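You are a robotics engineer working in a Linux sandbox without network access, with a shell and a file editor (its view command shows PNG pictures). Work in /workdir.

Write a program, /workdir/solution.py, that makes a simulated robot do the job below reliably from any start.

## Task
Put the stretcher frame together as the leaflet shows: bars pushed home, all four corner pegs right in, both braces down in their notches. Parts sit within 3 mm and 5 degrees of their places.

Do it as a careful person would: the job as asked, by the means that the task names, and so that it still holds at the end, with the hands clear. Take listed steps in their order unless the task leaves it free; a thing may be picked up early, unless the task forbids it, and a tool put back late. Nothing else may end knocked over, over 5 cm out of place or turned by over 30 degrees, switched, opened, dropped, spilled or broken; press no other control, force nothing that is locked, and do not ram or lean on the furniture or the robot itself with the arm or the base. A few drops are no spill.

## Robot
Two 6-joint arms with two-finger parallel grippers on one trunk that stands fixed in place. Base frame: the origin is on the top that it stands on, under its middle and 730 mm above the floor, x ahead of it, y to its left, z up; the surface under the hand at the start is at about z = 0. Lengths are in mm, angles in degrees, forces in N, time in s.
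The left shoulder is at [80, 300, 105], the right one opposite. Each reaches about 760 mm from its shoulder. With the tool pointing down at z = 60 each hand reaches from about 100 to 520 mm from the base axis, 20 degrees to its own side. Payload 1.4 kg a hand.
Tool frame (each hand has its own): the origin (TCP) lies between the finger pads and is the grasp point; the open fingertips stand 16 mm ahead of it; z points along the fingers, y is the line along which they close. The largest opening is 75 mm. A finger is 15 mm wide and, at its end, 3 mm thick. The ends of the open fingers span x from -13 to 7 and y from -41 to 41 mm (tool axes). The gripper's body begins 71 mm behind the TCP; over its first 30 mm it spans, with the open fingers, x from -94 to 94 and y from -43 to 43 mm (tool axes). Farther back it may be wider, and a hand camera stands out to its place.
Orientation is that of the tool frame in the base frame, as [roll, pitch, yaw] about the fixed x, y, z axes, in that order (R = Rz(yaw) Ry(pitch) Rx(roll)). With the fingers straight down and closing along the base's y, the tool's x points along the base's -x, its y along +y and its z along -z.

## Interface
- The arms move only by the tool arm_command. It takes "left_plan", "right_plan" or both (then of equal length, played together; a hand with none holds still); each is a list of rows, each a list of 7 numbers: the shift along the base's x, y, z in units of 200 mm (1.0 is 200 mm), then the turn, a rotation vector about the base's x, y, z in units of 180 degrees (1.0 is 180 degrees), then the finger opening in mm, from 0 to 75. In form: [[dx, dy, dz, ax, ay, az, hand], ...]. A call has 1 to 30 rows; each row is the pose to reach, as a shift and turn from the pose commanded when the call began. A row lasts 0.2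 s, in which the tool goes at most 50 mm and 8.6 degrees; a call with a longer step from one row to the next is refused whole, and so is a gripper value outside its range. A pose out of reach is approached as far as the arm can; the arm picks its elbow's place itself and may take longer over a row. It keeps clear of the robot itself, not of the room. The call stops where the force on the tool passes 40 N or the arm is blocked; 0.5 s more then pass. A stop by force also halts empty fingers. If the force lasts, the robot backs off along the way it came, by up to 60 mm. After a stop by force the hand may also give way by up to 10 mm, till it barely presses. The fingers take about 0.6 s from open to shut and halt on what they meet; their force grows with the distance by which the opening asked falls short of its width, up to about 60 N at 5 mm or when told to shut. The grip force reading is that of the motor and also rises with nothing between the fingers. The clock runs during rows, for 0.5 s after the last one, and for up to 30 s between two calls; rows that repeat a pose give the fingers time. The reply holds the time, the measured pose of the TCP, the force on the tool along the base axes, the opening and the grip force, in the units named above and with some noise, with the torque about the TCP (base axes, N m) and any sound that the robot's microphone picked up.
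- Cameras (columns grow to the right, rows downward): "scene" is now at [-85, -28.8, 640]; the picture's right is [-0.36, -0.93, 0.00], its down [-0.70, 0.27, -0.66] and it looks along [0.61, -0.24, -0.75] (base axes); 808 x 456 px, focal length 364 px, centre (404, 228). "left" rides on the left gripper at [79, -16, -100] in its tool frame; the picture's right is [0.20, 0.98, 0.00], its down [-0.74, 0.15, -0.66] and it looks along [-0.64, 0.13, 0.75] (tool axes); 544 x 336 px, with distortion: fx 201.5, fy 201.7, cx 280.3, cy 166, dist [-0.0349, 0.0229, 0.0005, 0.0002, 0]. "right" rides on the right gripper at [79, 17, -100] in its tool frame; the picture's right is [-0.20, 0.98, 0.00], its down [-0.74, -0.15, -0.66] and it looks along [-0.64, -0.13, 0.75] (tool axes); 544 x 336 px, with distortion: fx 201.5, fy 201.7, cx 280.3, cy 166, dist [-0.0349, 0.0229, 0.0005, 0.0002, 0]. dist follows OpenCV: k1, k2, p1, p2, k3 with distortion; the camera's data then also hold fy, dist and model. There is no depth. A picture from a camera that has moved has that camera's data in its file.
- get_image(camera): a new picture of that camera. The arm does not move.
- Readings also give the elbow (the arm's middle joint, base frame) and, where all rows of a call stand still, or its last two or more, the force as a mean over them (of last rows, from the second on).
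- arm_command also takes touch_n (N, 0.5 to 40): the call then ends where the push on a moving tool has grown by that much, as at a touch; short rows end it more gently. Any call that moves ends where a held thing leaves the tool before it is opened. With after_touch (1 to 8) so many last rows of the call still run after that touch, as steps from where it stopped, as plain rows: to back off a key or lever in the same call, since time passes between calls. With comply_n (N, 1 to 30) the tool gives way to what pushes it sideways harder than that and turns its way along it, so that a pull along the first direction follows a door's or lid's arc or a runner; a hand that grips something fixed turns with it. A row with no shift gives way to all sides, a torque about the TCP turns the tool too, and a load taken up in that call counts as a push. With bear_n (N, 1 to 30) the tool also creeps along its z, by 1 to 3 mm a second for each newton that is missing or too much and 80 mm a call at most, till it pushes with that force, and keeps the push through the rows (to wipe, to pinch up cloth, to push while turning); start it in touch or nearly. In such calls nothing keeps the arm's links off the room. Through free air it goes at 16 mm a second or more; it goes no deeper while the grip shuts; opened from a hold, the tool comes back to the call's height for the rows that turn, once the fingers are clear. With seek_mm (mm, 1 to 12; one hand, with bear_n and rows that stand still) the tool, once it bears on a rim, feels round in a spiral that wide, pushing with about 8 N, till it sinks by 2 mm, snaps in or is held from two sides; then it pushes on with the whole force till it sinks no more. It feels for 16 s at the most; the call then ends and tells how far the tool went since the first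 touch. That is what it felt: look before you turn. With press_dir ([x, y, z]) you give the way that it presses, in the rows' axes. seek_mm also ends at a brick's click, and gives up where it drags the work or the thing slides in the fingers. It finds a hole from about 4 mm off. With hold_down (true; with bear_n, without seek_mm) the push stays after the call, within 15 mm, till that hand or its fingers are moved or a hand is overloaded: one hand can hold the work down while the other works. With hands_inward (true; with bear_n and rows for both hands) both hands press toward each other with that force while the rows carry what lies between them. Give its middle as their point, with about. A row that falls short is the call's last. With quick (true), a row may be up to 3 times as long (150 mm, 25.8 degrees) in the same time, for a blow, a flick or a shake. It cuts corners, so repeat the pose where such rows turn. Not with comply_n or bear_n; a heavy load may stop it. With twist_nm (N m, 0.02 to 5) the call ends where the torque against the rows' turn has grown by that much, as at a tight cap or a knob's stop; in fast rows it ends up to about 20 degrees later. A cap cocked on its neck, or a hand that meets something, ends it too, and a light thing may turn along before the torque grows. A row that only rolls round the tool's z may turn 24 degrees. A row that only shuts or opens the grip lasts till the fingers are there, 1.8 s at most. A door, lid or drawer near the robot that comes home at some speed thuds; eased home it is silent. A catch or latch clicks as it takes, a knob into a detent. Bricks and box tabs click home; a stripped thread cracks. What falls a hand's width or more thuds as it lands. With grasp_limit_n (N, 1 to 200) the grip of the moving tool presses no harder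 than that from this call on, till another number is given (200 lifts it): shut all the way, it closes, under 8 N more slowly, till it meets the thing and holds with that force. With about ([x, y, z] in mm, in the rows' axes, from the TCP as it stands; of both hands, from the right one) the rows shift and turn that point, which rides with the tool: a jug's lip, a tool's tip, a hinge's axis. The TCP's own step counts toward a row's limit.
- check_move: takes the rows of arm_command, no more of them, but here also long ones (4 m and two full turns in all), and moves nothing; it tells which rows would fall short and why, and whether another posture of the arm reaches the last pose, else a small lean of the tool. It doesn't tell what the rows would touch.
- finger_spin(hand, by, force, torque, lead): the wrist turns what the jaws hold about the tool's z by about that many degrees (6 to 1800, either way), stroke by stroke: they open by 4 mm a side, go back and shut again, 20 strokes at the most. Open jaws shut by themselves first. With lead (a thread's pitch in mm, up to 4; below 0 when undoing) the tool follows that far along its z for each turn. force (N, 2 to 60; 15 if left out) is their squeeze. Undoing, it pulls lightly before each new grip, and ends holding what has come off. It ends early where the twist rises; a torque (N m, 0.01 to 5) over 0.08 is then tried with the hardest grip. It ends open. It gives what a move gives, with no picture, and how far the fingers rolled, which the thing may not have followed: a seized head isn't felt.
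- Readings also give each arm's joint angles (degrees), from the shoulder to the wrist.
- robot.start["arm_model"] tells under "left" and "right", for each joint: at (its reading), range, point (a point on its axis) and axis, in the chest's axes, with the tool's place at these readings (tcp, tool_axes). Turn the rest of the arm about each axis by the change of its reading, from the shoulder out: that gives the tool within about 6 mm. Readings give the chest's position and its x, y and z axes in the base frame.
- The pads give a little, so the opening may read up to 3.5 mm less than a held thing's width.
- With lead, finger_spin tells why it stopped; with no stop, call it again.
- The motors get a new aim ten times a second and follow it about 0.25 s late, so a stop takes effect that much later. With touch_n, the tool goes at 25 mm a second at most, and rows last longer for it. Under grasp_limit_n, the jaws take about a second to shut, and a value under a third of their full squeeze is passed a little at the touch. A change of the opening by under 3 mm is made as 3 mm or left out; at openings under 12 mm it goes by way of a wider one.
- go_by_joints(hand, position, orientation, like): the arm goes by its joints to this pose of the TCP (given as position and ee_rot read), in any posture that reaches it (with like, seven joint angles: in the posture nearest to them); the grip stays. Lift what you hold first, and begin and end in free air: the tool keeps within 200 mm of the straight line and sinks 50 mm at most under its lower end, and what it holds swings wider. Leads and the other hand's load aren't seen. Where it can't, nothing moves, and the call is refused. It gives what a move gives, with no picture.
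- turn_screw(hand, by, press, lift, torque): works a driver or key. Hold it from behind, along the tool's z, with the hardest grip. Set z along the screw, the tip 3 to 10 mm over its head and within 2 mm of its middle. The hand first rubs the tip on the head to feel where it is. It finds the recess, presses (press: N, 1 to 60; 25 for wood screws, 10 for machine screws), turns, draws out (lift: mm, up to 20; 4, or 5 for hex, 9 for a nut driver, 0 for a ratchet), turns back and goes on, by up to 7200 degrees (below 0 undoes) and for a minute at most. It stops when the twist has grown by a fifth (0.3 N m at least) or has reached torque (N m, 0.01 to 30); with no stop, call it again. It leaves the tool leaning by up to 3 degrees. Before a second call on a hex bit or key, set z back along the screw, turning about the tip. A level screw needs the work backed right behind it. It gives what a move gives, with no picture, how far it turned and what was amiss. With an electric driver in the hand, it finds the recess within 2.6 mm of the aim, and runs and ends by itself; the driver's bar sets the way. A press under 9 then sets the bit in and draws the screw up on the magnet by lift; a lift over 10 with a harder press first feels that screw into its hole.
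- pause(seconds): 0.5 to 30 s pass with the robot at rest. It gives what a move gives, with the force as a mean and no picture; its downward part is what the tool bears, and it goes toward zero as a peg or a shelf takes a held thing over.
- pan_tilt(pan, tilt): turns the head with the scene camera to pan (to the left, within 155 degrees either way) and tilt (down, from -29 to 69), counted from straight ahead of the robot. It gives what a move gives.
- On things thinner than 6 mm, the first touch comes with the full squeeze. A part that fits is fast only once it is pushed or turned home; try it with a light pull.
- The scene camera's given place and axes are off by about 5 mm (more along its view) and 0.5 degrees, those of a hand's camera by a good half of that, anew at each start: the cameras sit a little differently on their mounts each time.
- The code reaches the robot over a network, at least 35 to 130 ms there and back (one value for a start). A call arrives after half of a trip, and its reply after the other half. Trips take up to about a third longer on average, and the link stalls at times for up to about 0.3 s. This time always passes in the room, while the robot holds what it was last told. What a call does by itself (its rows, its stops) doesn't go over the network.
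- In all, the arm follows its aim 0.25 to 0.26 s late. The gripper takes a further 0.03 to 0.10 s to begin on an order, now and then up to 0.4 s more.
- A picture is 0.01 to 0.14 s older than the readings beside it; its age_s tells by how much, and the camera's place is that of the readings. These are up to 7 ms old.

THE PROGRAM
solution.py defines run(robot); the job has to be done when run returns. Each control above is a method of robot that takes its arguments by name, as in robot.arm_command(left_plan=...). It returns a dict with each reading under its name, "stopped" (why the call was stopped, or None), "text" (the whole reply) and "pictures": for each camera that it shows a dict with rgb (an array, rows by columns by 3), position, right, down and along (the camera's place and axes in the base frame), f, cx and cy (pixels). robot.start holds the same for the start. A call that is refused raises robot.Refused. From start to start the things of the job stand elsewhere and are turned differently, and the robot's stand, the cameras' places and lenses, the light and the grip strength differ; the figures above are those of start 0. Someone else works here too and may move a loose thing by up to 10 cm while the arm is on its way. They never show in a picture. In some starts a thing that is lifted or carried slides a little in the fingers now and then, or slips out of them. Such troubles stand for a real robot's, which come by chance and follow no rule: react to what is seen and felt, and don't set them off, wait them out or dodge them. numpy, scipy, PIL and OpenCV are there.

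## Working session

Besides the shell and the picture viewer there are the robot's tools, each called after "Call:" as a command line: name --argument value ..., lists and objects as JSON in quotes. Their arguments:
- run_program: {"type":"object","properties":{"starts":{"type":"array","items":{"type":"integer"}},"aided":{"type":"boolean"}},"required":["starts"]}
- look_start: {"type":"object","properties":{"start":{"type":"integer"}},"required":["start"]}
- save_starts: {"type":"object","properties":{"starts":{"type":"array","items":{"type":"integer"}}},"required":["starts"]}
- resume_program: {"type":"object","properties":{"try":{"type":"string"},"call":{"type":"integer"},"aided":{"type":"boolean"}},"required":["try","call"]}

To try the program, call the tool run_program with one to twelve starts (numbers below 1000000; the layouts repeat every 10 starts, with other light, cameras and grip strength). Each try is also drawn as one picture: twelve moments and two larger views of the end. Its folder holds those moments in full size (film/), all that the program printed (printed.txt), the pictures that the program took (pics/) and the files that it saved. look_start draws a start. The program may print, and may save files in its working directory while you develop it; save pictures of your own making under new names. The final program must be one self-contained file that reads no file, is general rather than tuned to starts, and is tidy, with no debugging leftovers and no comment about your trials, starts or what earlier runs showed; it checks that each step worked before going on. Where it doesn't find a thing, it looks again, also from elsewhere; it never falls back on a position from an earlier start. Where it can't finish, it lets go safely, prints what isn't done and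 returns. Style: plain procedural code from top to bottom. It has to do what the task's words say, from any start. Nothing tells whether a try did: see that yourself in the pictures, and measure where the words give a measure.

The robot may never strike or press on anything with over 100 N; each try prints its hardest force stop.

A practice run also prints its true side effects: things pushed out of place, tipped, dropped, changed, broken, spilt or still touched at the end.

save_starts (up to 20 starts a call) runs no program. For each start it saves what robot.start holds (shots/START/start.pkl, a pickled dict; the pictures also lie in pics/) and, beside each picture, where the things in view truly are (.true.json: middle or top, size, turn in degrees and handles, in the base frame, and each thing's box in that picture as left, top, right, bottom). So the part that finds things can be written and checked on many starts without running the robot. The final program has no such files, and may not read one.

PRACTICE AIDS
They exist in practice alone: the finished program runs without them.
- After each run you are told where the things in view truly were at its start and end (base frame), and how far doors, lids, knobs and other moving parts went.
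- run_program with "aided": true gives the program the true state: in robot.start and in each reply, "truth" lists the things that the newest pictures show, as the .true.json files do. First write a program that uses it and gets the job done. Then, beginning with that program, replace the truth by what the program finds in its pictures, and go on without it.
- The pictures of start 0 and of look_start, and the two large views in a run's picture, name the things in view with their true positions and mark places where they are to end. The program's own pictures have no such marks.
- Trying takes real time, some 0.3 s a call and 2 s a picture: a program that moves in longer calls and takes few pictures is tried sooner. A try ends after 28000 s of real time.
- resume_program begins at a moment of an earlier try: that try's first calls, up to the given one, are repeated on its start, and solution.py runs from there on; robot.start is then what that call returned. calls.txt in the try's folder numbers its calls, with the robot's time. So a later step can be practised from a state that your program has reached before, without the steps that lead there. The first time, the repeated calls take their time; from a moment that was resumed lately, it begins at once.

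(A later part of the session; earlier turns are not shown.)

View /workdir/tmp/m.png

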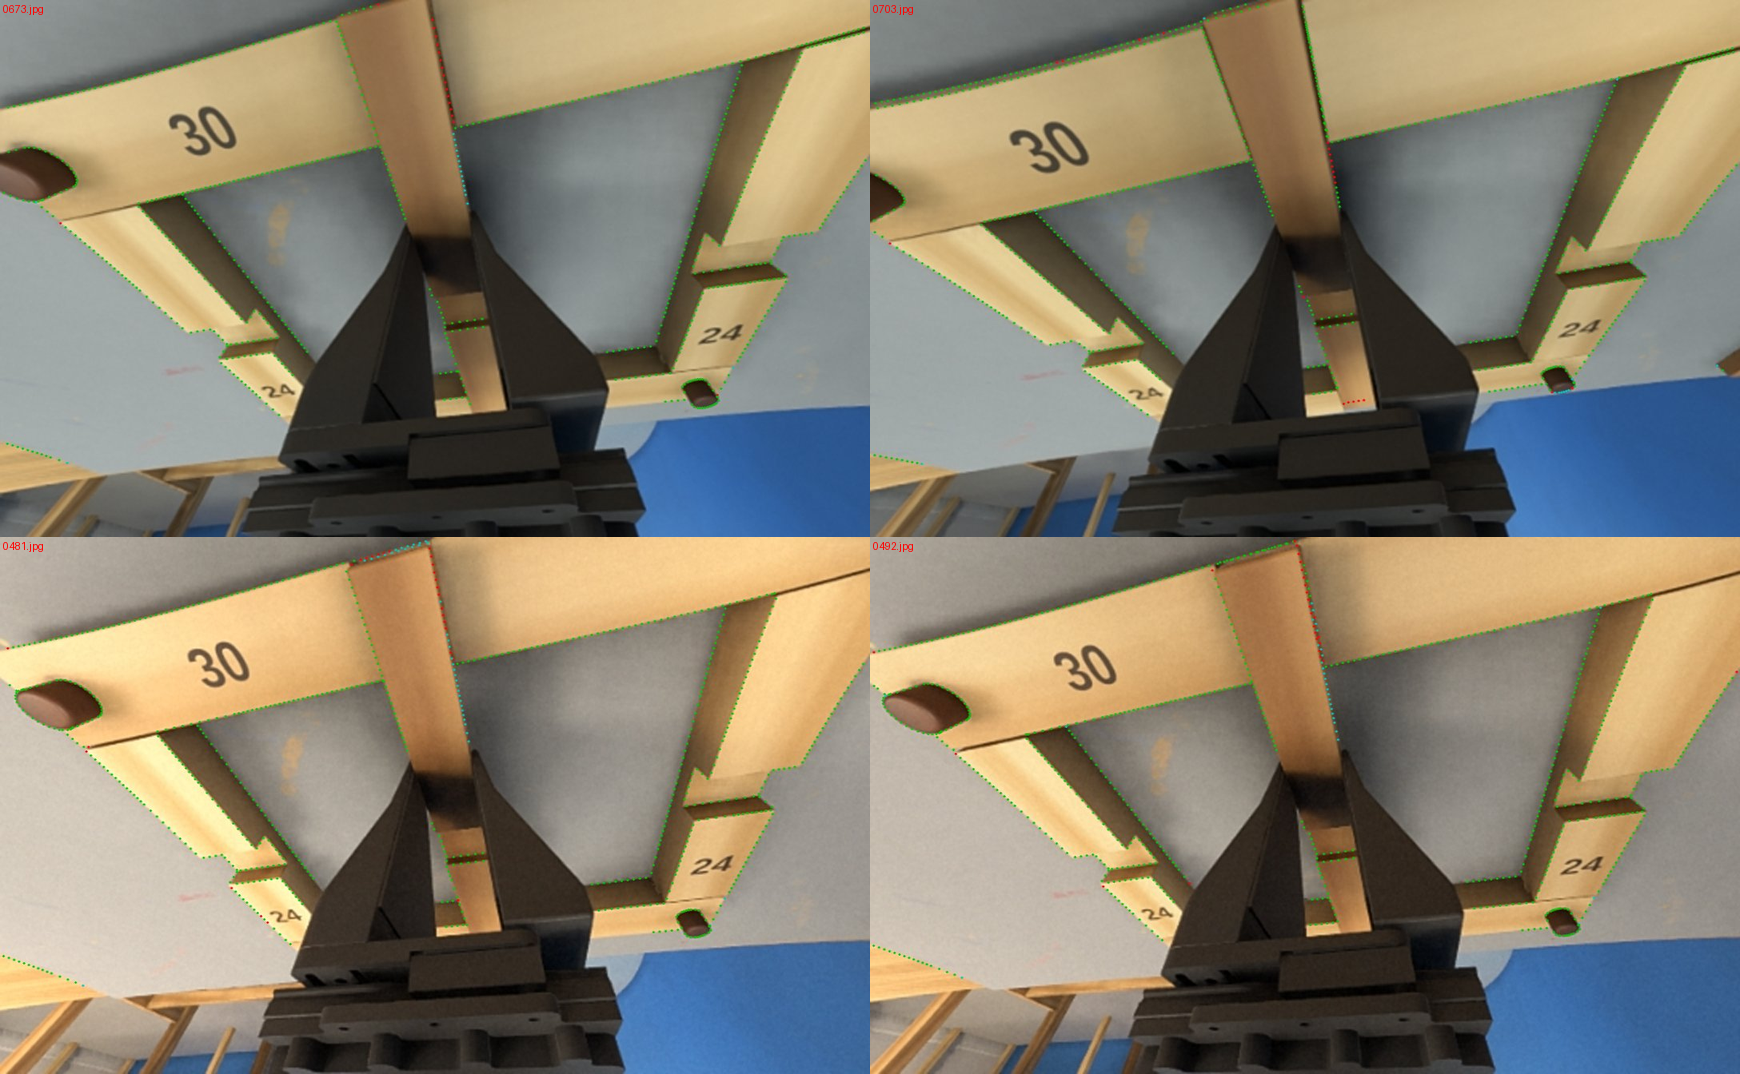

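```bash
cd /workdir && ls -la src dev && wc -l src/* && cat src/10_geom.py src/20_models.py
```

```text
dev:
total 132
drwxr-xr-x 2 agent agent 4096 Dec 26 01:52 .
drwxr-xr-x 9 agent agent 4096 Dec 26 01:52 ..
-rw-r--r-- 1 agent agent  418 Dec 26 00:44 crop.py
-rw-r--r-- 1 agent agent 3205 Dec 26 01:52 dbg.py
-rw-r--r-- 1 agent agent 1872 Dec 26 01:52 dv.py
-rw-r--r-- 1 agent agent 2651 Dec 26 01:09 e1.py
-rw-r--r-- 1 agent agent 2534 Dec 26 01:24 e2.py
-rw-r--r-- 1 agent agent  986 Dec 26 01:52 e3.py
-rw-r--r-- 1 agent agent  688 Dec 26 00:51 grid.py
-rw-r--r-- 1 agent agent 1905 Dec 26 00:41 kin.py
-rw-r--r-- 1 agent agent  554 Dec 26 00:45 logw.py
-rw-r--r-- 1 agent agent  531 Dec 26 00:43 mont.py
-rw-r--r-- 1 agent agent 1030 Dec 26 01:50 replay.py
-rw-r--r-- 1 agent agent  575 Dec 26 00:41 t1.py
-rw-r--r-- 1 agent agent  934 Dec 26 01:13 t10.py
-rw-r--r-- 1 agent agent 1299 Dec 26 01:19 t11.py
-rw-r--r-- 1 agent agent  694 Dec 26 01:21 t12.py
-rw-r--r-- 1 agent agent  350 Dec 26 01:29 t13.py
-rw-r--r-- 1 agent agent  911 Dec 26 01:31 t14.py
-rw-r--r-- 1 agent agent  534 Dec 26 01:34 t15.py
-rw-r--r-- 1 agent agent 1309 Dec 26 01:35 t16.py
-rw-r--r-- 1 agent agent 1404 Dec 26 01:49 t17.py
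-rw-r--r-- 1 agent agent 1612 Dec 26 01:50 t18.py
-rw-r--r-- 1 agent agent 1103 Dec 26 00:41 t2.py
-rw-r--r-- 1 agent agent 1016 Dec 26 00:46 t3.py
-rw-r--r-- 1 agent agent 1881 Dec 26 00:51 t4.py
-rw-r--r-- 1 agent agent 1015 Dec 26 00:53 t5.py
-rw-r--r-- 1 agent agent 2896 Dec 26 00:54 t6.py
-rw-r--r-- 1 agent agent 3163 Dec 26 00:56 t7.py
-rw-r--r-- 1 agent agent 1150 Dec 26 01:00 t7a.py
-rw-r--r-- 1 agent agent  489 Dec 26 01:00 t8.py
-rw-r--r-- 1 agent agent  413 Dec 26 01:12 t9.py
-rw-r--r-- 1 agent agent  628 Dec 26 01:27 zoom.py

src:
total 88
drwxr-xr-x 2 agent agent  4096 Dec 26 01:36 .
drwxr-xr-x 9 agent agent  4096 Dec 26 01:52 ..
-rw-r--r-- 1 agent agent  1571 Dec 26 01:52 10_geom.py
-rw-r--r-- 1 agent agent  5117 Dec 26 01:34 20_models.py
-rw-r--r-- 1 agent agent 12617 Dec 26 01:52 30_vision.py
-rw-r--r-- 1 agent agent  3027 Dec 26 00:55 35_fingers.py
-rw-r--r-- 1 agent agent 11473 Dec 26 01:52 40_arm.py
-rw-r--r-- 1 agent agent  5821 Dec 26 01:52 45_search.py
-rw-r--r-- 1 agent agent  5238 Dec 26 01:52 50_look.py
-rw-r--r-- 1 agent agent  7772 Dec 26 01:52 60_hand.py
-rw-r--r-- 1 agent agent 10744 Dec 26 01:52 70_job.py
   70 src/10_geom.py
   81 src/20_models.py
  239 src/30_vision.py
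   52 src/35_fingers.py
  250 src/40_arm.py
  106 src/45_search.py
  109 src/50_look.py
  188 src/60_hand.py
  246 src/70_job.py
 1341 total
from dataclasses import dataclass, replace
from types import SimpleNamespace

import cv2
import numpy as np
from scipy.spatial.transform import Rotation

X, Y, Z = np.eye(3)


# ---------------------------------------------------------------- poses

def pose(position=(0, 0, 0), rotation=np.eye(3)):
    T = np.eye(4)
    T[:3, :3], T[:3, 3] = rotation, position
    return T


def turn(axis, degrees):
    return cv2.Rodrigues(np.radians(degrees) * np.asarray(axis, float))[0]


def rotvec(R):
    """The rotation vector of R, in degrees."""
    return np.degrees(Rotation.from_matrix(R).as_rotvec())


def inverse(T):
    return pose(-T[:3, :3].T @ T[:3, 3], T[:3, :3].T)


def place_of(T, points):
    return np.asarray(points, float) @ T[:3, :3].T + T[:3, 3]


def nudged(T, step, pivot=None):
    """T shifted by step[:3] (mm) and turned by step[3:] (degrees) about the pivot."""
    pivot = T[:3, 3] if pivot is None else pivot
    R = turn(step[3:], 1)
    return pose(pivot + R @ (T[:3, 3] - pivot) + step[:3], R @ T[:3, :3])


def lifted(T, mm):
    return pose(mm * Z) @ T


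def gap(goal, T):
    """The step that takes T to goal."""
    return np.r_[goal[:3, 3] - T[:3, 3], rotvec(goal[:3, :3] @ T[:3, :3].T)]


def yaw_of(T):
    return np.degrees(np.arctan2(T[1, 0], T[0, 0]))


def wrap(angle, period=360):
    return (angle + period / 2) % period - period / 2


def flat_pose(x, y, z, yaw):
    return pose((x, y, z), turn(Z, yaw))


def norm(v):
    return float(np.linalg.norm(v))


def unit(v):
    return v / np.linalg.norm(v, axis=-1, keepdims=True)



# ---------------------------------------------------------------- the parts' shapes
# A part's own frame: x along it, z up from its underside (a peg's: from under its head).

BOARD_TOP, BAR_TOP, BAR_HALF, NOTCH_HALF, NOTCH_FLOOR = 12., 20.5, 17.9, 12.55, 9.5
LONG_HOLE, SHORT_HOLE = 132., 102.
BRACE_TOP, BRACE_HALF, LAP_HALF, LAP_FLOOR = 10.3, 11.9, 12.6, 4.9
HOLDER_TOP, HEAD_TOP, PEG_TIP = 22.5, 11.8, np.array([0, 0, -19.3])
SIZES = {"board": (880, 350, BOARD_TOP), "long bar": (300, 36, BAR_TOP), "short bar": (240, 36, BAR_TOP), "long brace": (299, 24, BRACE_TOP),
         "short brace": (238, 24, BRACE_TOP), "holder": (200, 40, HOLDER_TOP), "peg": (15, 15, HEAD_TOP)}

# Rough colours, as [log brightness, log red/blue, log green/red].
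WOOD, BRACE, GREY = np.array([.15, .45, -.16]), np.array([-.05, .68, -.29]), np.array([0., 0, 0])
GREEN, BROWN, TABLE = np.array([-.85, -.2, .35]), np.array([-1.15, .46, -.29]), np.array([-.1, .66, -.23])
SHADE = np.array([-.65, .05, -.02])


def segment(a, b, spacing=1.0):
    """Points along an edge, as rows of [place, step to the next, number]."""
    a, b = np.array(a, float), np.array(b, float)
    n = max(1, round(norm(b - a) / spacing) - 1)
    t = np.arange(1, n + 1)[:, None] / (n + 1)
    return np.c_[a + t * (b - a), np.tile((b - a) / (n + 1), (n, 1)), np.arange(n) - n // 2]


def circle(x, z, radius, n=32):
    a = np.arange(n) * 2 * np.pi / n
    c, s, zero = radius * np.cos(a), radius * np.sin(a), np.zeros(n)
    return np.c_[x + c, s, z + zero, -s * 2 * np.pi / n, c * 2 * np.pi / n, zero, np.arange(n) * 2]


def extruded(half_outline, half_width, spacing=1.0):
    """The edges of a part whose side view is this outline and its mirror image."""
    outline = list(half_outline) + [(-x, z) for x, z in reversed(half_outline)]
    edges = []
    for (x0, z0), (x1, z1) in zip(outline, outline[1:] + outline[:1]):
        edges.append(segment((x0, -half_width, z0), (x0, half_width, z0), spacing))
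        edges += [segment((x0, y, z0), (x1, y, z1), spacing) for y in (-half_width, half_width)]
    return edges


def shape(colour, side, edges, slabs=(), holes=(), rods=(), slot=None):
    """slabs: (x0, x1, half width, z0, z1), mirrored in x, as is the shaded slot; holes: (x, z, radius); rods: (radius, z0, z1)."""
    boxes = np.array([[(a, -y, z0), (b, y, z1)] for x0, x1, y, z0, z1 in slabs
                      for a, b in (((x0, x1), (-x1, -x0)) if x0 else ((-x1, x1),))])
    edges = edges + [circle(*hole) for hole in holes] + [circle(0, z, r) for r, z0, z1 in rods for z in (z0, z1)]
    return SimpleNamespace(colour=colour, side=side, edges=np.vstack(edges), boxes=boxes, holes=holes, rods=rods, slot=slot)


def long_bar_shape(end=150, slot=114, low=7.1, high=14):
    outline = [(end, 0), (end, low), (slot, low), (slot, high), (end, high), (end, BAR_TOP), (NOTCH_HALF, BAR_TOP), (NOTCH_HALF, NOTCH_FLOOR)]
    slabs = [(0, end, BAR_HALF, 0, low), (0, slot, BAR_HALF, low, NOTCH_FLOOR), (NOTCH_HALF, slot, BAR_HALF, NOTCH_FLOOR, high),
             (NOTCH_HALF, end, BAR_HALF, high, BAR_TOP)]
    return shape(WOOD, WOOD + SHADE, extruded(outline, BAR_HALF), slabs, [(x, BAR_TOP, 4.05) for x in (-LONG_HOLE, LONG_HOLE)],
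                 slot=(slot - .1, end - .01, BAR_HALF - .01, low - .01, high + .01))


def short_bar_shape(shoulder=84, taper=115.8, tip=119.8, low=6.9, high=13.5, half=17.8):
    edges = extruded([(shoulder, 0), (shoulder, BAR_TOP), (NOTCH_HALF, BAR_TOP), (NOTCH_HALF, NOTCH_FLOOR)], BAR_HALF)
    for s in (-1, 1):
        edges += [segment((s * tip, 3 - half, z), (s * tip, half - 3, z)) for z in (low + 1.5, high - 1.4)]
        for z in (low, high):
            edges.append(segment((s * shoulder, -half, z), (s * shoulder, half, z)))
            edges += [segment((s * shoulder, y, z), (s * taper, y, z)) for y in (-half, half)]
    slabs = [(0, shoulder, BAR_HALF, 0, NOTCH_FLOOR), (NOTCH_HALF, shoulder, BAR_HALF, NOTCH_FLOOR, BAR_TOP),
             (shoulder, taper, half, low, high), (shoulder, tip, half - 3, low + 1.5, high - 1.4)]
    return shape(WOOD, WOOD + SHADE, edges, slabs, [(x, high, 3.8) for x in (-SHORT_HOLE, SHORT_HOLE)])


SHAPES = {
    "board": shape(GREY, TABLE + SHADE, extruded([(440, 0), (440, BOARD_TOP)], 175, 2), [(0, 440, 175, 0, BOARD_TOP)]),
    "long bar": long_bar_shape(),
    "short bar": short_bar_shape(),
    "short brace": shape(BRACE, BRACE + SHADE, extruded([(119.2, 0), (119.2, BRACE_TOP), (LAP_HALF, BRACE_TOP), (LAP_HALF, LAP_FLOOR)], BRACE_HALF),
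                         [(0, 119.2, BRACE_HALF, 0, LAP_FLOOR), (LAP_HALF, 119.2, BRACE_HALF, LAP_FLOOR, BRACE_TOP)]),
    "long brace": shape(BRACE, BRACE + SHADE, extruded([(LAP_HALF, LAP_FLOOR), (LAP_HALF, 0), (149.5, 0), (149.5, BRACE_TOP)], BRACE_HALF),
                        [(LAP_HALF, 149.5, BRACE_HALF, 0, LAP_FLOOR), (0, 149.5, BRACE_HALF, LAP_FLOOR, BRACE_TOP)]),
    "holder": shape(GREEN, GREEN, extruded([(100.3, 0), (100.3, HOLDER_TOP)], 20), [(0, 100.3, 20, 0, HOLDER_TOP)]),
    "peg": shape(BROWN, BROWN, [], rods=[(7.3, .2, HEAD_TOP - .5), (3.5, -16.3, .2), (1.9, PEG_TIP[2], -16.3)]),
}
```

```bash
cd /workdir && cat src/30_vision.py src/35_fingers.py
```

```text
# ---------------------------------------------------------------- fitting the shapes to a picture

COLOUR_SPREAD = np.array([.45, .1, .07])
GAMMA = 1.5


def camera_pose(picture):
    axes = np.c_[picture["right"], picture["down"], picture["along"]]
    return pose(picture["position"], Rotation.from_matrix(axes).as_matrix())


def make_view(picture, camera):
    rgb = picture["rgb"].astype(np.float32)
    r, g, b = np.log(np.moveaxis(rgb, 2, 0) + 8)
    return SimpleNamespace(rgb=rgb, light=(rgb / 255) ** GAMMA, tone=np.dstack([(r + g + b) / 3, r - b, g - r]), camera=camera, hidden=np.zeros(r.shape, np.uint8),
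                           f=np.array([picture["f"], picture.get("fy", picture["f"])]), centre=np.array([picture["cx"], picture["cy"]]),
                           dist=np.array(picture.get("dist", np.zeros(5)), float))


def project(view, points):
    """Pixels of points that are given in the camera's frame."""
    x, y = (points[:, :2] / np.maximum(points[:, 2:], 1)).T
    k1, k2, p1, p2, k3 = view.dist
    r2 = np.minimum(x * x + y * y, 6)
    k = 1 + r2 * (k1 + r2 * (k2 + r2 * k3))
    return view.centre + view.f * np.c_[x * k + 2 * p1 * x * y + p2 * (r2 + 2 * x * x), y * k + 2 * p2 * x * y + p1 * (r2 + 2 * y * y)]


def pixels_of(view, points):
    return project(view, place_of(inverse(view.camera), points))


def in_sight(view, pixels, border=2):
    h, w = view.hidden.shape
    u, v = np.round(np.clip(pixels, -1e4, 1e4)).astype(int).T
    inside = (u >= border) & (u < w - border) & (v >= border) & (v < h - border)
    return inside & (view.hidden[v.clip(0, h - 1), u.clip(0, w - 1)] == 0)


def cast(parts, origin, rays):
    """How far each ray goes (in ray lengths), and the colour that it should meet there: none behind the board, the first of the parts."""
    depth = origin[2] / np.maximum(-rays[:, 2], 1e-6)
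    ground = place_of(inverse(parts[0].pose), origin + depth[:, None] * rays)
    colour = np.where(((ground[:, 1] < -165) | (np.abs(ground[:, 0]) > 560))[:, None], np.nan, TABLE)
    for part in parts:
        form, back = SHAPES[part.kind], inverse(part.pose)
        o, d = place_of(back, origin), rays @ back[:3, :3].T + 1e-12
        up = part.pose[2, :3]
        for low, high in form.boxes:
            a, b = (low - o) / d, (high - o) / d
            enter = np.minimum(a, b)
            t = enter.max(1)
            hit = np.flatnonzero((t < np.maximum(a, b).min(1)) & (t > 0) & (t < depth))
            depth[hit] = t[hit]
            colour[hit] = np.where(np.abs(up[enter[hit].argmax(1)])[:, None] > .7, form.colour, form.side)
            p = o + t[hit, None] * d[hit]
            for x, z, radius in form.holes:
                colour[hit[(np.hypot(p[:, 0] - x, p[:, 1]) < radius) & (np.abs(p[:, 2] - z) < .01)]] = form.colour + 2 * SHADE
            if form.slot:
                x0, x1, y, z0, z1 = form.slot
                colour[hit[((np.abs(p) > (x0, -1, z0)) & (np.abs(p) < (x1, y, z1))).all(1)]] = form.colour + 2 * SHADE
        for radius, z0, z1 in form.rods:
            a, b = (d[:, :2] ** 2).sum(1), d[:, :2] @ o[:2]
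            root = np.sqrt(np.maximum(b * b - a * (o[:2] @ o[:2] - radius ** 2), 0))
            ends = (np.array([[z0], [z1]]) - o[2]) / d[:, 2]
            t = np.maximum((-b - root) / a, ends.min(0))
            hit = np.flatnonzero((t < np.minimum((-b + root) / a, ends.max(0))) & (t > 0) & (t < depth))
            depth[hit] = t[hit]
            colour[hit] = np.where((t == ends.min(0))[hit, None], form.colour, form.side)
    return depth, colour


def outline_of(part, eye):
    """A part's edge points in its own frame; a rod's flanks depend on where it is seen from."""
    form = SHAPES[part.kind]
    flank = unit(np.cross(Z, place_of(inverse(part.pose), eye)) + 1e-9)
    return np.vstack([form.edges] + [segment(s * r * flank + z0 * Z, s * r * flank + z1 * Z)
                                     for r, z0, z1 in form.rods for s in (-1, 1)])


def thin_out(view, points, steps, numbers, spacing):
    """Of edge points in the camera's frame, those in sight about `spacing` pixels apart; with their pixels and normals."""
    pixels = project(view, points)
    along = project(view, points + steps) - pixels
    length = np.linalg.norm(along, axis=1) + 1e-6
    every = 2 ** np.round(np.log2(spacing / length)).clip(0, 6)
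    keep = np.flatnonzero((points[:, 2] > 20) & (numbers % every == 0) & in_sight(view, pixels))
    return keep, pixels[keep], along[keep, ::-1] * (1, -1) / length[keep, None]


def edge_samples(view, parts, spacing, outlines_only, ignored):
    """The edge points that should show in the picture, and the change of colour to expect across each."""
    eye, back = view.camera[:3, 3], inverse(view.camera)
    rows = [outline_of(part, eye) for part in parts]
    owner = np.concatenate([np.full(len(r), i) for i, r in enumerate(rows)])
    points = np.vstack([place_of(back @ part.pose, r[:, :3]) for part, r in zip(parts, rows)])
    steps = np.vstack([r[:, 3:6] @ (back @ part.pose)[:3, :3].T for part, r in zip(parts, rows)])
    rows = np.vstack(rows)
    keep, pixels, normals = thin_out(view, points, steps, rows[:, 6], spacing)
    points, owner, crosswise = points[keep], owner[keep], np.abs(unit(rows[keep, 3:6])[:, 0]) < .8
    across = np.c_[normals / view.f, np.zeros(len(keep))]
    rays = np.vstack([points / points[:, 2:] + k * across for k in (0, -.6, .6, -2.2, 2.2)])
    depth, colour = cast(parts, eye, rays @ view.camera[:3, :3].T)
    colour = colour.reshape(5, -1, 3)
    change = (colour[2] - colour[1]) / COLOUR_SPREAD
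    usable = (depth[:len(keep)] > points[:, 2] - 1) & (np.linalg.norm(change, axis=1) > .8)
    usable &= np.array([part not in ignored for part in parts])[owner]
    lone = (colour[1] == colour[3]).all(1) & (colour[2] == colour[4]).all(1)
    if outlines_only:
        change = (colour[4] - colour[3]) / COLOUR_SPREAD
        usable &= np.linalg.norm(change[:, 1:], axis=1) > 2.5
        change[:, 0] = 0
    else:
        usable &= lone | (np.linalg.norm(change[:, 1:], axis=1) > 2.5)
    change = change[usable]
    return SimpleNamespace(points=points[usable], owner=owner[usable], pixels=pixels[usable], normals=normals[usable],
                           crosswise=crosswise[usable], weight=np.where(lone, 1, .15)[usable], probe=change / COLOUR_SPREAD / (change ** 2).sum(1, keepdims=True))


def profiles(image, samples, offsets):
    """The picture's values along each sample's normal, smoothed along the edge."""
    line = samples.pixels[:, None] + offsets[None, :, None] * samples.normals[:, None]
    along = (samples.normals[:, ::-1] * (1, -1))[:, None]
    return sum(cv2.remap(image, (line + k * along).astype(np.float32), None, cv2.INTER_LINEAR, borderMode=cv2.BORDER_REPLICATE)
               for k in (-1, 0, 1)) / 3


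def edge_candidates(view, samples, reach, count):
    """Up to `count` offsets (pixels) along each normal at which the expected edge may lie, and how well each matches."""
    step, rows = .5, np.arange(len(samples.pixels))[:, None]
    offsets = np.arange(-reach - 3, reach + 3.1, step)
    tone = np.einsum("nkc,nc->nk", profiles(view.tone, samples, offsets), samples.probe)
    rise = tone[:, 6:] - tone[:, :-6]
    middle = offsets[3:-3]
    free = in_sight(view, (samples.pixels[:, None] + middle[None, :, None] * samples.normals[:, None]).reshape(-1, 2))
    peaks = np.where((rise >= np.roll(rise, 1, 1)) & (rise > np.roll(rise, -1, 1)) & free.reshape(rise.shape), rise, 0)[:, 3:-3]
    best = np.argsort(-peaks, axis=1)[:, :count]
    match = np.clip((peaks[rows, best] - .12) / .35, 0, 1)
    rgb = profiles(view.light, samples, offsets)
    slope = rgb[:, 2:] - rgb[:, :-2]
    at = best + 6
    way = rgb[rows, at + 4] - rgb[rows, at - 4]
    near = at[..., None] + np.arange(-4, 5)
    steep = np.einsum("nckd,ncd->nck", slope[rows[..., None], near - 1], way)
    steep = np.maximum(steep - .4 * steep[..., 2:-2].max(2, keepdims=True), 0) * np.hanning(13)[2:-2] + 1e-12
    return (steep * offsets[near]).sum(2) / steep.sum(2), match


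def pixel_motion(view, samples, pivots):
    """How far each sample moves along its normal per mm and per degree of a motion about its pivot."""
    p, n = samples.points, samples.normals * view.f
    pull = np.c_[n, -(n * p[:, :2]).sum(1) / p[:, 2]] / p[:, 2:] @ view.camera[:3, :3].T
    return np.c_[pull, np.radians(np.cross(place_of(view.camera, p) - pivots, pull))]


def settle(motion, offsets, match, weight, information, pull, step, widths, noise):
    """The step that draws the samples to their candidates, as the window about each narrows."""
    for width in widths:
        likeness = match * np.exp(-.5 * ((offsets - (motion @ step)[:, None]) / width) ** 2)
        total = likeness.sum(1) + 1e-9
        w = weight * total / (total + .25) / max(noise, width) ** 2
        normal = information + motion.T @ (motion * w[:, None])
        step = np.linalg.solve(normal, pull + motion.T @ (w * (likeness * offsets).sum(1) / total))
    return step, normal


def agreement(motion, offsets, match, steps, width):
    shifts = (steps @ motion.T).astype(np.float32)
    return (match * np.maximum(1 - ((offsets - shifts[..., None]) / (2 * width)) ** 2, 0)).max(-1)


def fit(view, parts, camera_spread, pivot, wide=True, ignored=()):
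    """Moves the camera and the parts, each within its spread, till their edges lie on the picture's.

    A part with `held` set rides with the camera. Leaves in each part how many edge points were in sight and what share matched."""
    n, random = len(parts), np.random.default_rng(0)
    prior = np.zeros((6 * n + 6, 6 * n + 6))
    for i, spread in enumerate([part.spread for part in parts] + [camera_spread]):
        prior[6 * i:6 * i + 6, 6 * i:6 * i + 6] = np.linalg.inv(spread)
    moved = np.zeros(6 * n + 6)
    normal = prior
    for part in parts:
        part.seen, part.share = 0, 0.
    for spacing, reach, widths in [(12, 36, (4, 3, 2, 2))][:wide] + [(7, 9, (4, 3, 2.5, 2, 1.5, 1)), (4, 3, (1.5, 1, .8, .6, .6))]:
        samples = edge_samples(view, parts, spacing, reach > 20, ignored)
        if len(samples.owner) < 10:
            break
        offsets, match = edge_candidates(view, samples, reach, 4 if reach > 20 else 2)
        motion = np.zeros((len(offsets), n + 1, 6))
        centres = np.array([part.pose[:3, 3] for part in parts])
        motion[np.arange(len(offsets)), samples.owner] = pixel_motion(view, samples, centres[samples.owner])
        loose = np.array([not part.held for part in parts])[samples.owner]
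        motion[:, n] = -pixel_motion(view, samples, pivot) * loose[:, None]
        motion = motion.reshape(len(offsets), -1)
        starts = [np.zeros(6 * n + 6)]
        if reach > 20:
            tries = random.multivariate_normal(np.zeros(len(prior)), np.linalg.inv(prior), 600, method="cholesky")
            tries *= random.uniform(.2, 1.2, (600, 1))
            starts += list(tries[np.argsort(-agreement(motion, offsets, match, tries, 4).sum(1))[:7]])
        results = [settle(motion, offsets, match, samples.weight if reach < 20 else 1, prior, -prior @ moved, s, widths, .7) for s in starts]
        step, normal = max(results, key=lambda r: agreement(motion, offsets, match, r[0], 1.5).sum() - .5 * r[0] @ prior @ r[0])
        moved += step
        for i, part in enumerate(parts):
            part.pose = nudged(part.pose, step[6 * i:6 * i + 6])
            if part.held:
                part.pose = nudged(part.pose, step[-6:], pivot)
        view.camera = nudged(view.camera, step[-6:], pivot)
        good = agreement(motion, offsets, match, step, .6) > .3
        for i, part in enumerate(parts):
            weight = samples.weight * (samples.owner == i)
            across = weight * samples.crosswise
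            part.seen, part.share = weight.sum(), min(weight @ good / max(weight.sum(), 1), (across @ good + 4) / (across.sum() + 4))
        view.debug = (samples, offsets, match, motion, step, good)
    spread = np.linalg.inv(normal)
    for i, part in enumerate(parts):
        part.spread = spread[6 * i:6 * i + 6, 6 * i:6 * i + 6]
    return spread[-6:, -6:]


def spread_of(*sigmas):
    return np.diag(np.square(np.maximum(sigmas, 1e-3)))


def lying(mm, degrees):
    return spread_of(mm, mm, .05, .02, .02, degrees)


@dataclass(eq=False)
class Part:
    kind: str
    pose: np.ndarray
    spread: np.ndarray
    home: np.ndarray = None  # its pose in the finished frame
    seat: tuple = None  # the part that it sits in, and its pose there
    held: bool = False
    lost: bool = False
    seen: float = 0
    share: float = 0

# ---------------------------------------------------------------- the fingers in their own camera's picture
# Points of a finger: x and z of the tool frame, y outward from its pad.

FINGER = np.array([(6.6, 24.6, -52), (7.2, 7.3, -11.7), (6.6, 2.8, 15.7), (6.6, .1, 15.7), (-5.5, -.35, 14.3), (-59.2, 2.8, -45)])
FINGER_ROOT = np.array([(7, 26, -52), (7, 24, -71), (7, 2, -71), (-59, 2, -71), (-59, 24, -71)])
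GRIPPER_BODY = np.array([(x, y, z) for x, z in ((6, -63), (6, -110), (-60, -66), (-60, -110)) for y in (-45, 45)], float)


def finger_points(points, side, opening):
    return (points + (0, opening / 2, 0)) * (1, side, 1)


def hide_gripper(view, mount, opening, margin=5):
    """Marks the pixels that the gripper covers."""
    blocks = [finger_points(p, side, opening) for side in (-1, 1) for p in (FINGER[1:], np.vstack([FINGER[:2], FINGER[-1:], FINGER_ROOT]))]
    for block in blocks + [GRIPPER_BODY]:
        corners = project(view, place_of(inverse(mount), block))
        cv2.fillConvexPoly(view.hidden, cv2.convexHull(np.round(corners * 8).astype(np.int32)), 1, shift=3)
    view.hidden = cv2.dilate(view.hidden, np.ones((margin, margin)))


def finger_samples(view, opening):
    """Points of the fingers' outline, where the picture should go from dark to light."""
    back, rows, inner = inverse(view.camera), [], []
    for side in (-1, 1):
        corners = finger_points(FINGER, side, opening)
        pad_shows = side * view.camera[1, 3] < opening / 2 - 3
        for i in (0, 1, 2, 3, 4) if pad_shows else (0, 1, 2):
            rows.append(segment(corners[i], corners[i + 1], .5))
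            inner.append(np.tile(finger_points(np.array([0, 3, -10.]), side, opening), (len(rows[-1]), 1)))
    rows, inner = np.vstack(rows), np.vstack(inner)
    points = place_of(back, rows[:, :3])
    keep, pixels, normals = thin_out(view, points, rows[:, 3:6] @ back[:3, :3].T, rows[:, 6], 2)
    normals *= np.sign(((pixels - pixels_of(view, inner[keep])) * normals).sum(1, keepdims=True))
    keep, pixels, normals = (a[pixels[:, 1] < view.centre[1] + 75] for a in (keep, pixels, normals))
    return SimpleNamespace(points=points[keep], pixels=pixels, normals=normals, probe=np.tile([1.2, 0, 0], (len(keep), 1)))


def fit_mount(picture, mount, opening):
    """Where the camera truly sits on the gripper, and the share of the fingers' outline that bears this out."""
    view, moved = make_view(picture, mount), np.zeros(6)
    prior = np.linalg.inv(spread_of(3, 3, 3, .35, .35, .35))
    for reach, widths in ((16, (10, 7, 5, 3, 2)), (5, (2, 1.5, 1)), (3, (1, .7, .7))):
        samples = finger_samples(view, opening)
        offsets, match = edge_candidates(view, samples, reach, 2)
        motion = -pixel_motion(view, samples, view.camera[:3, 3])
        step, _ = settle(motion, offsets, match, 1, prior, -prior @ moved, np.zeros(6), widths, .7)
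        view.camera = nudged(view.camera, step)
        moved += step
    return view.camera, (agreement(motion, offsets, match, step, .6) > .3).mean()
```

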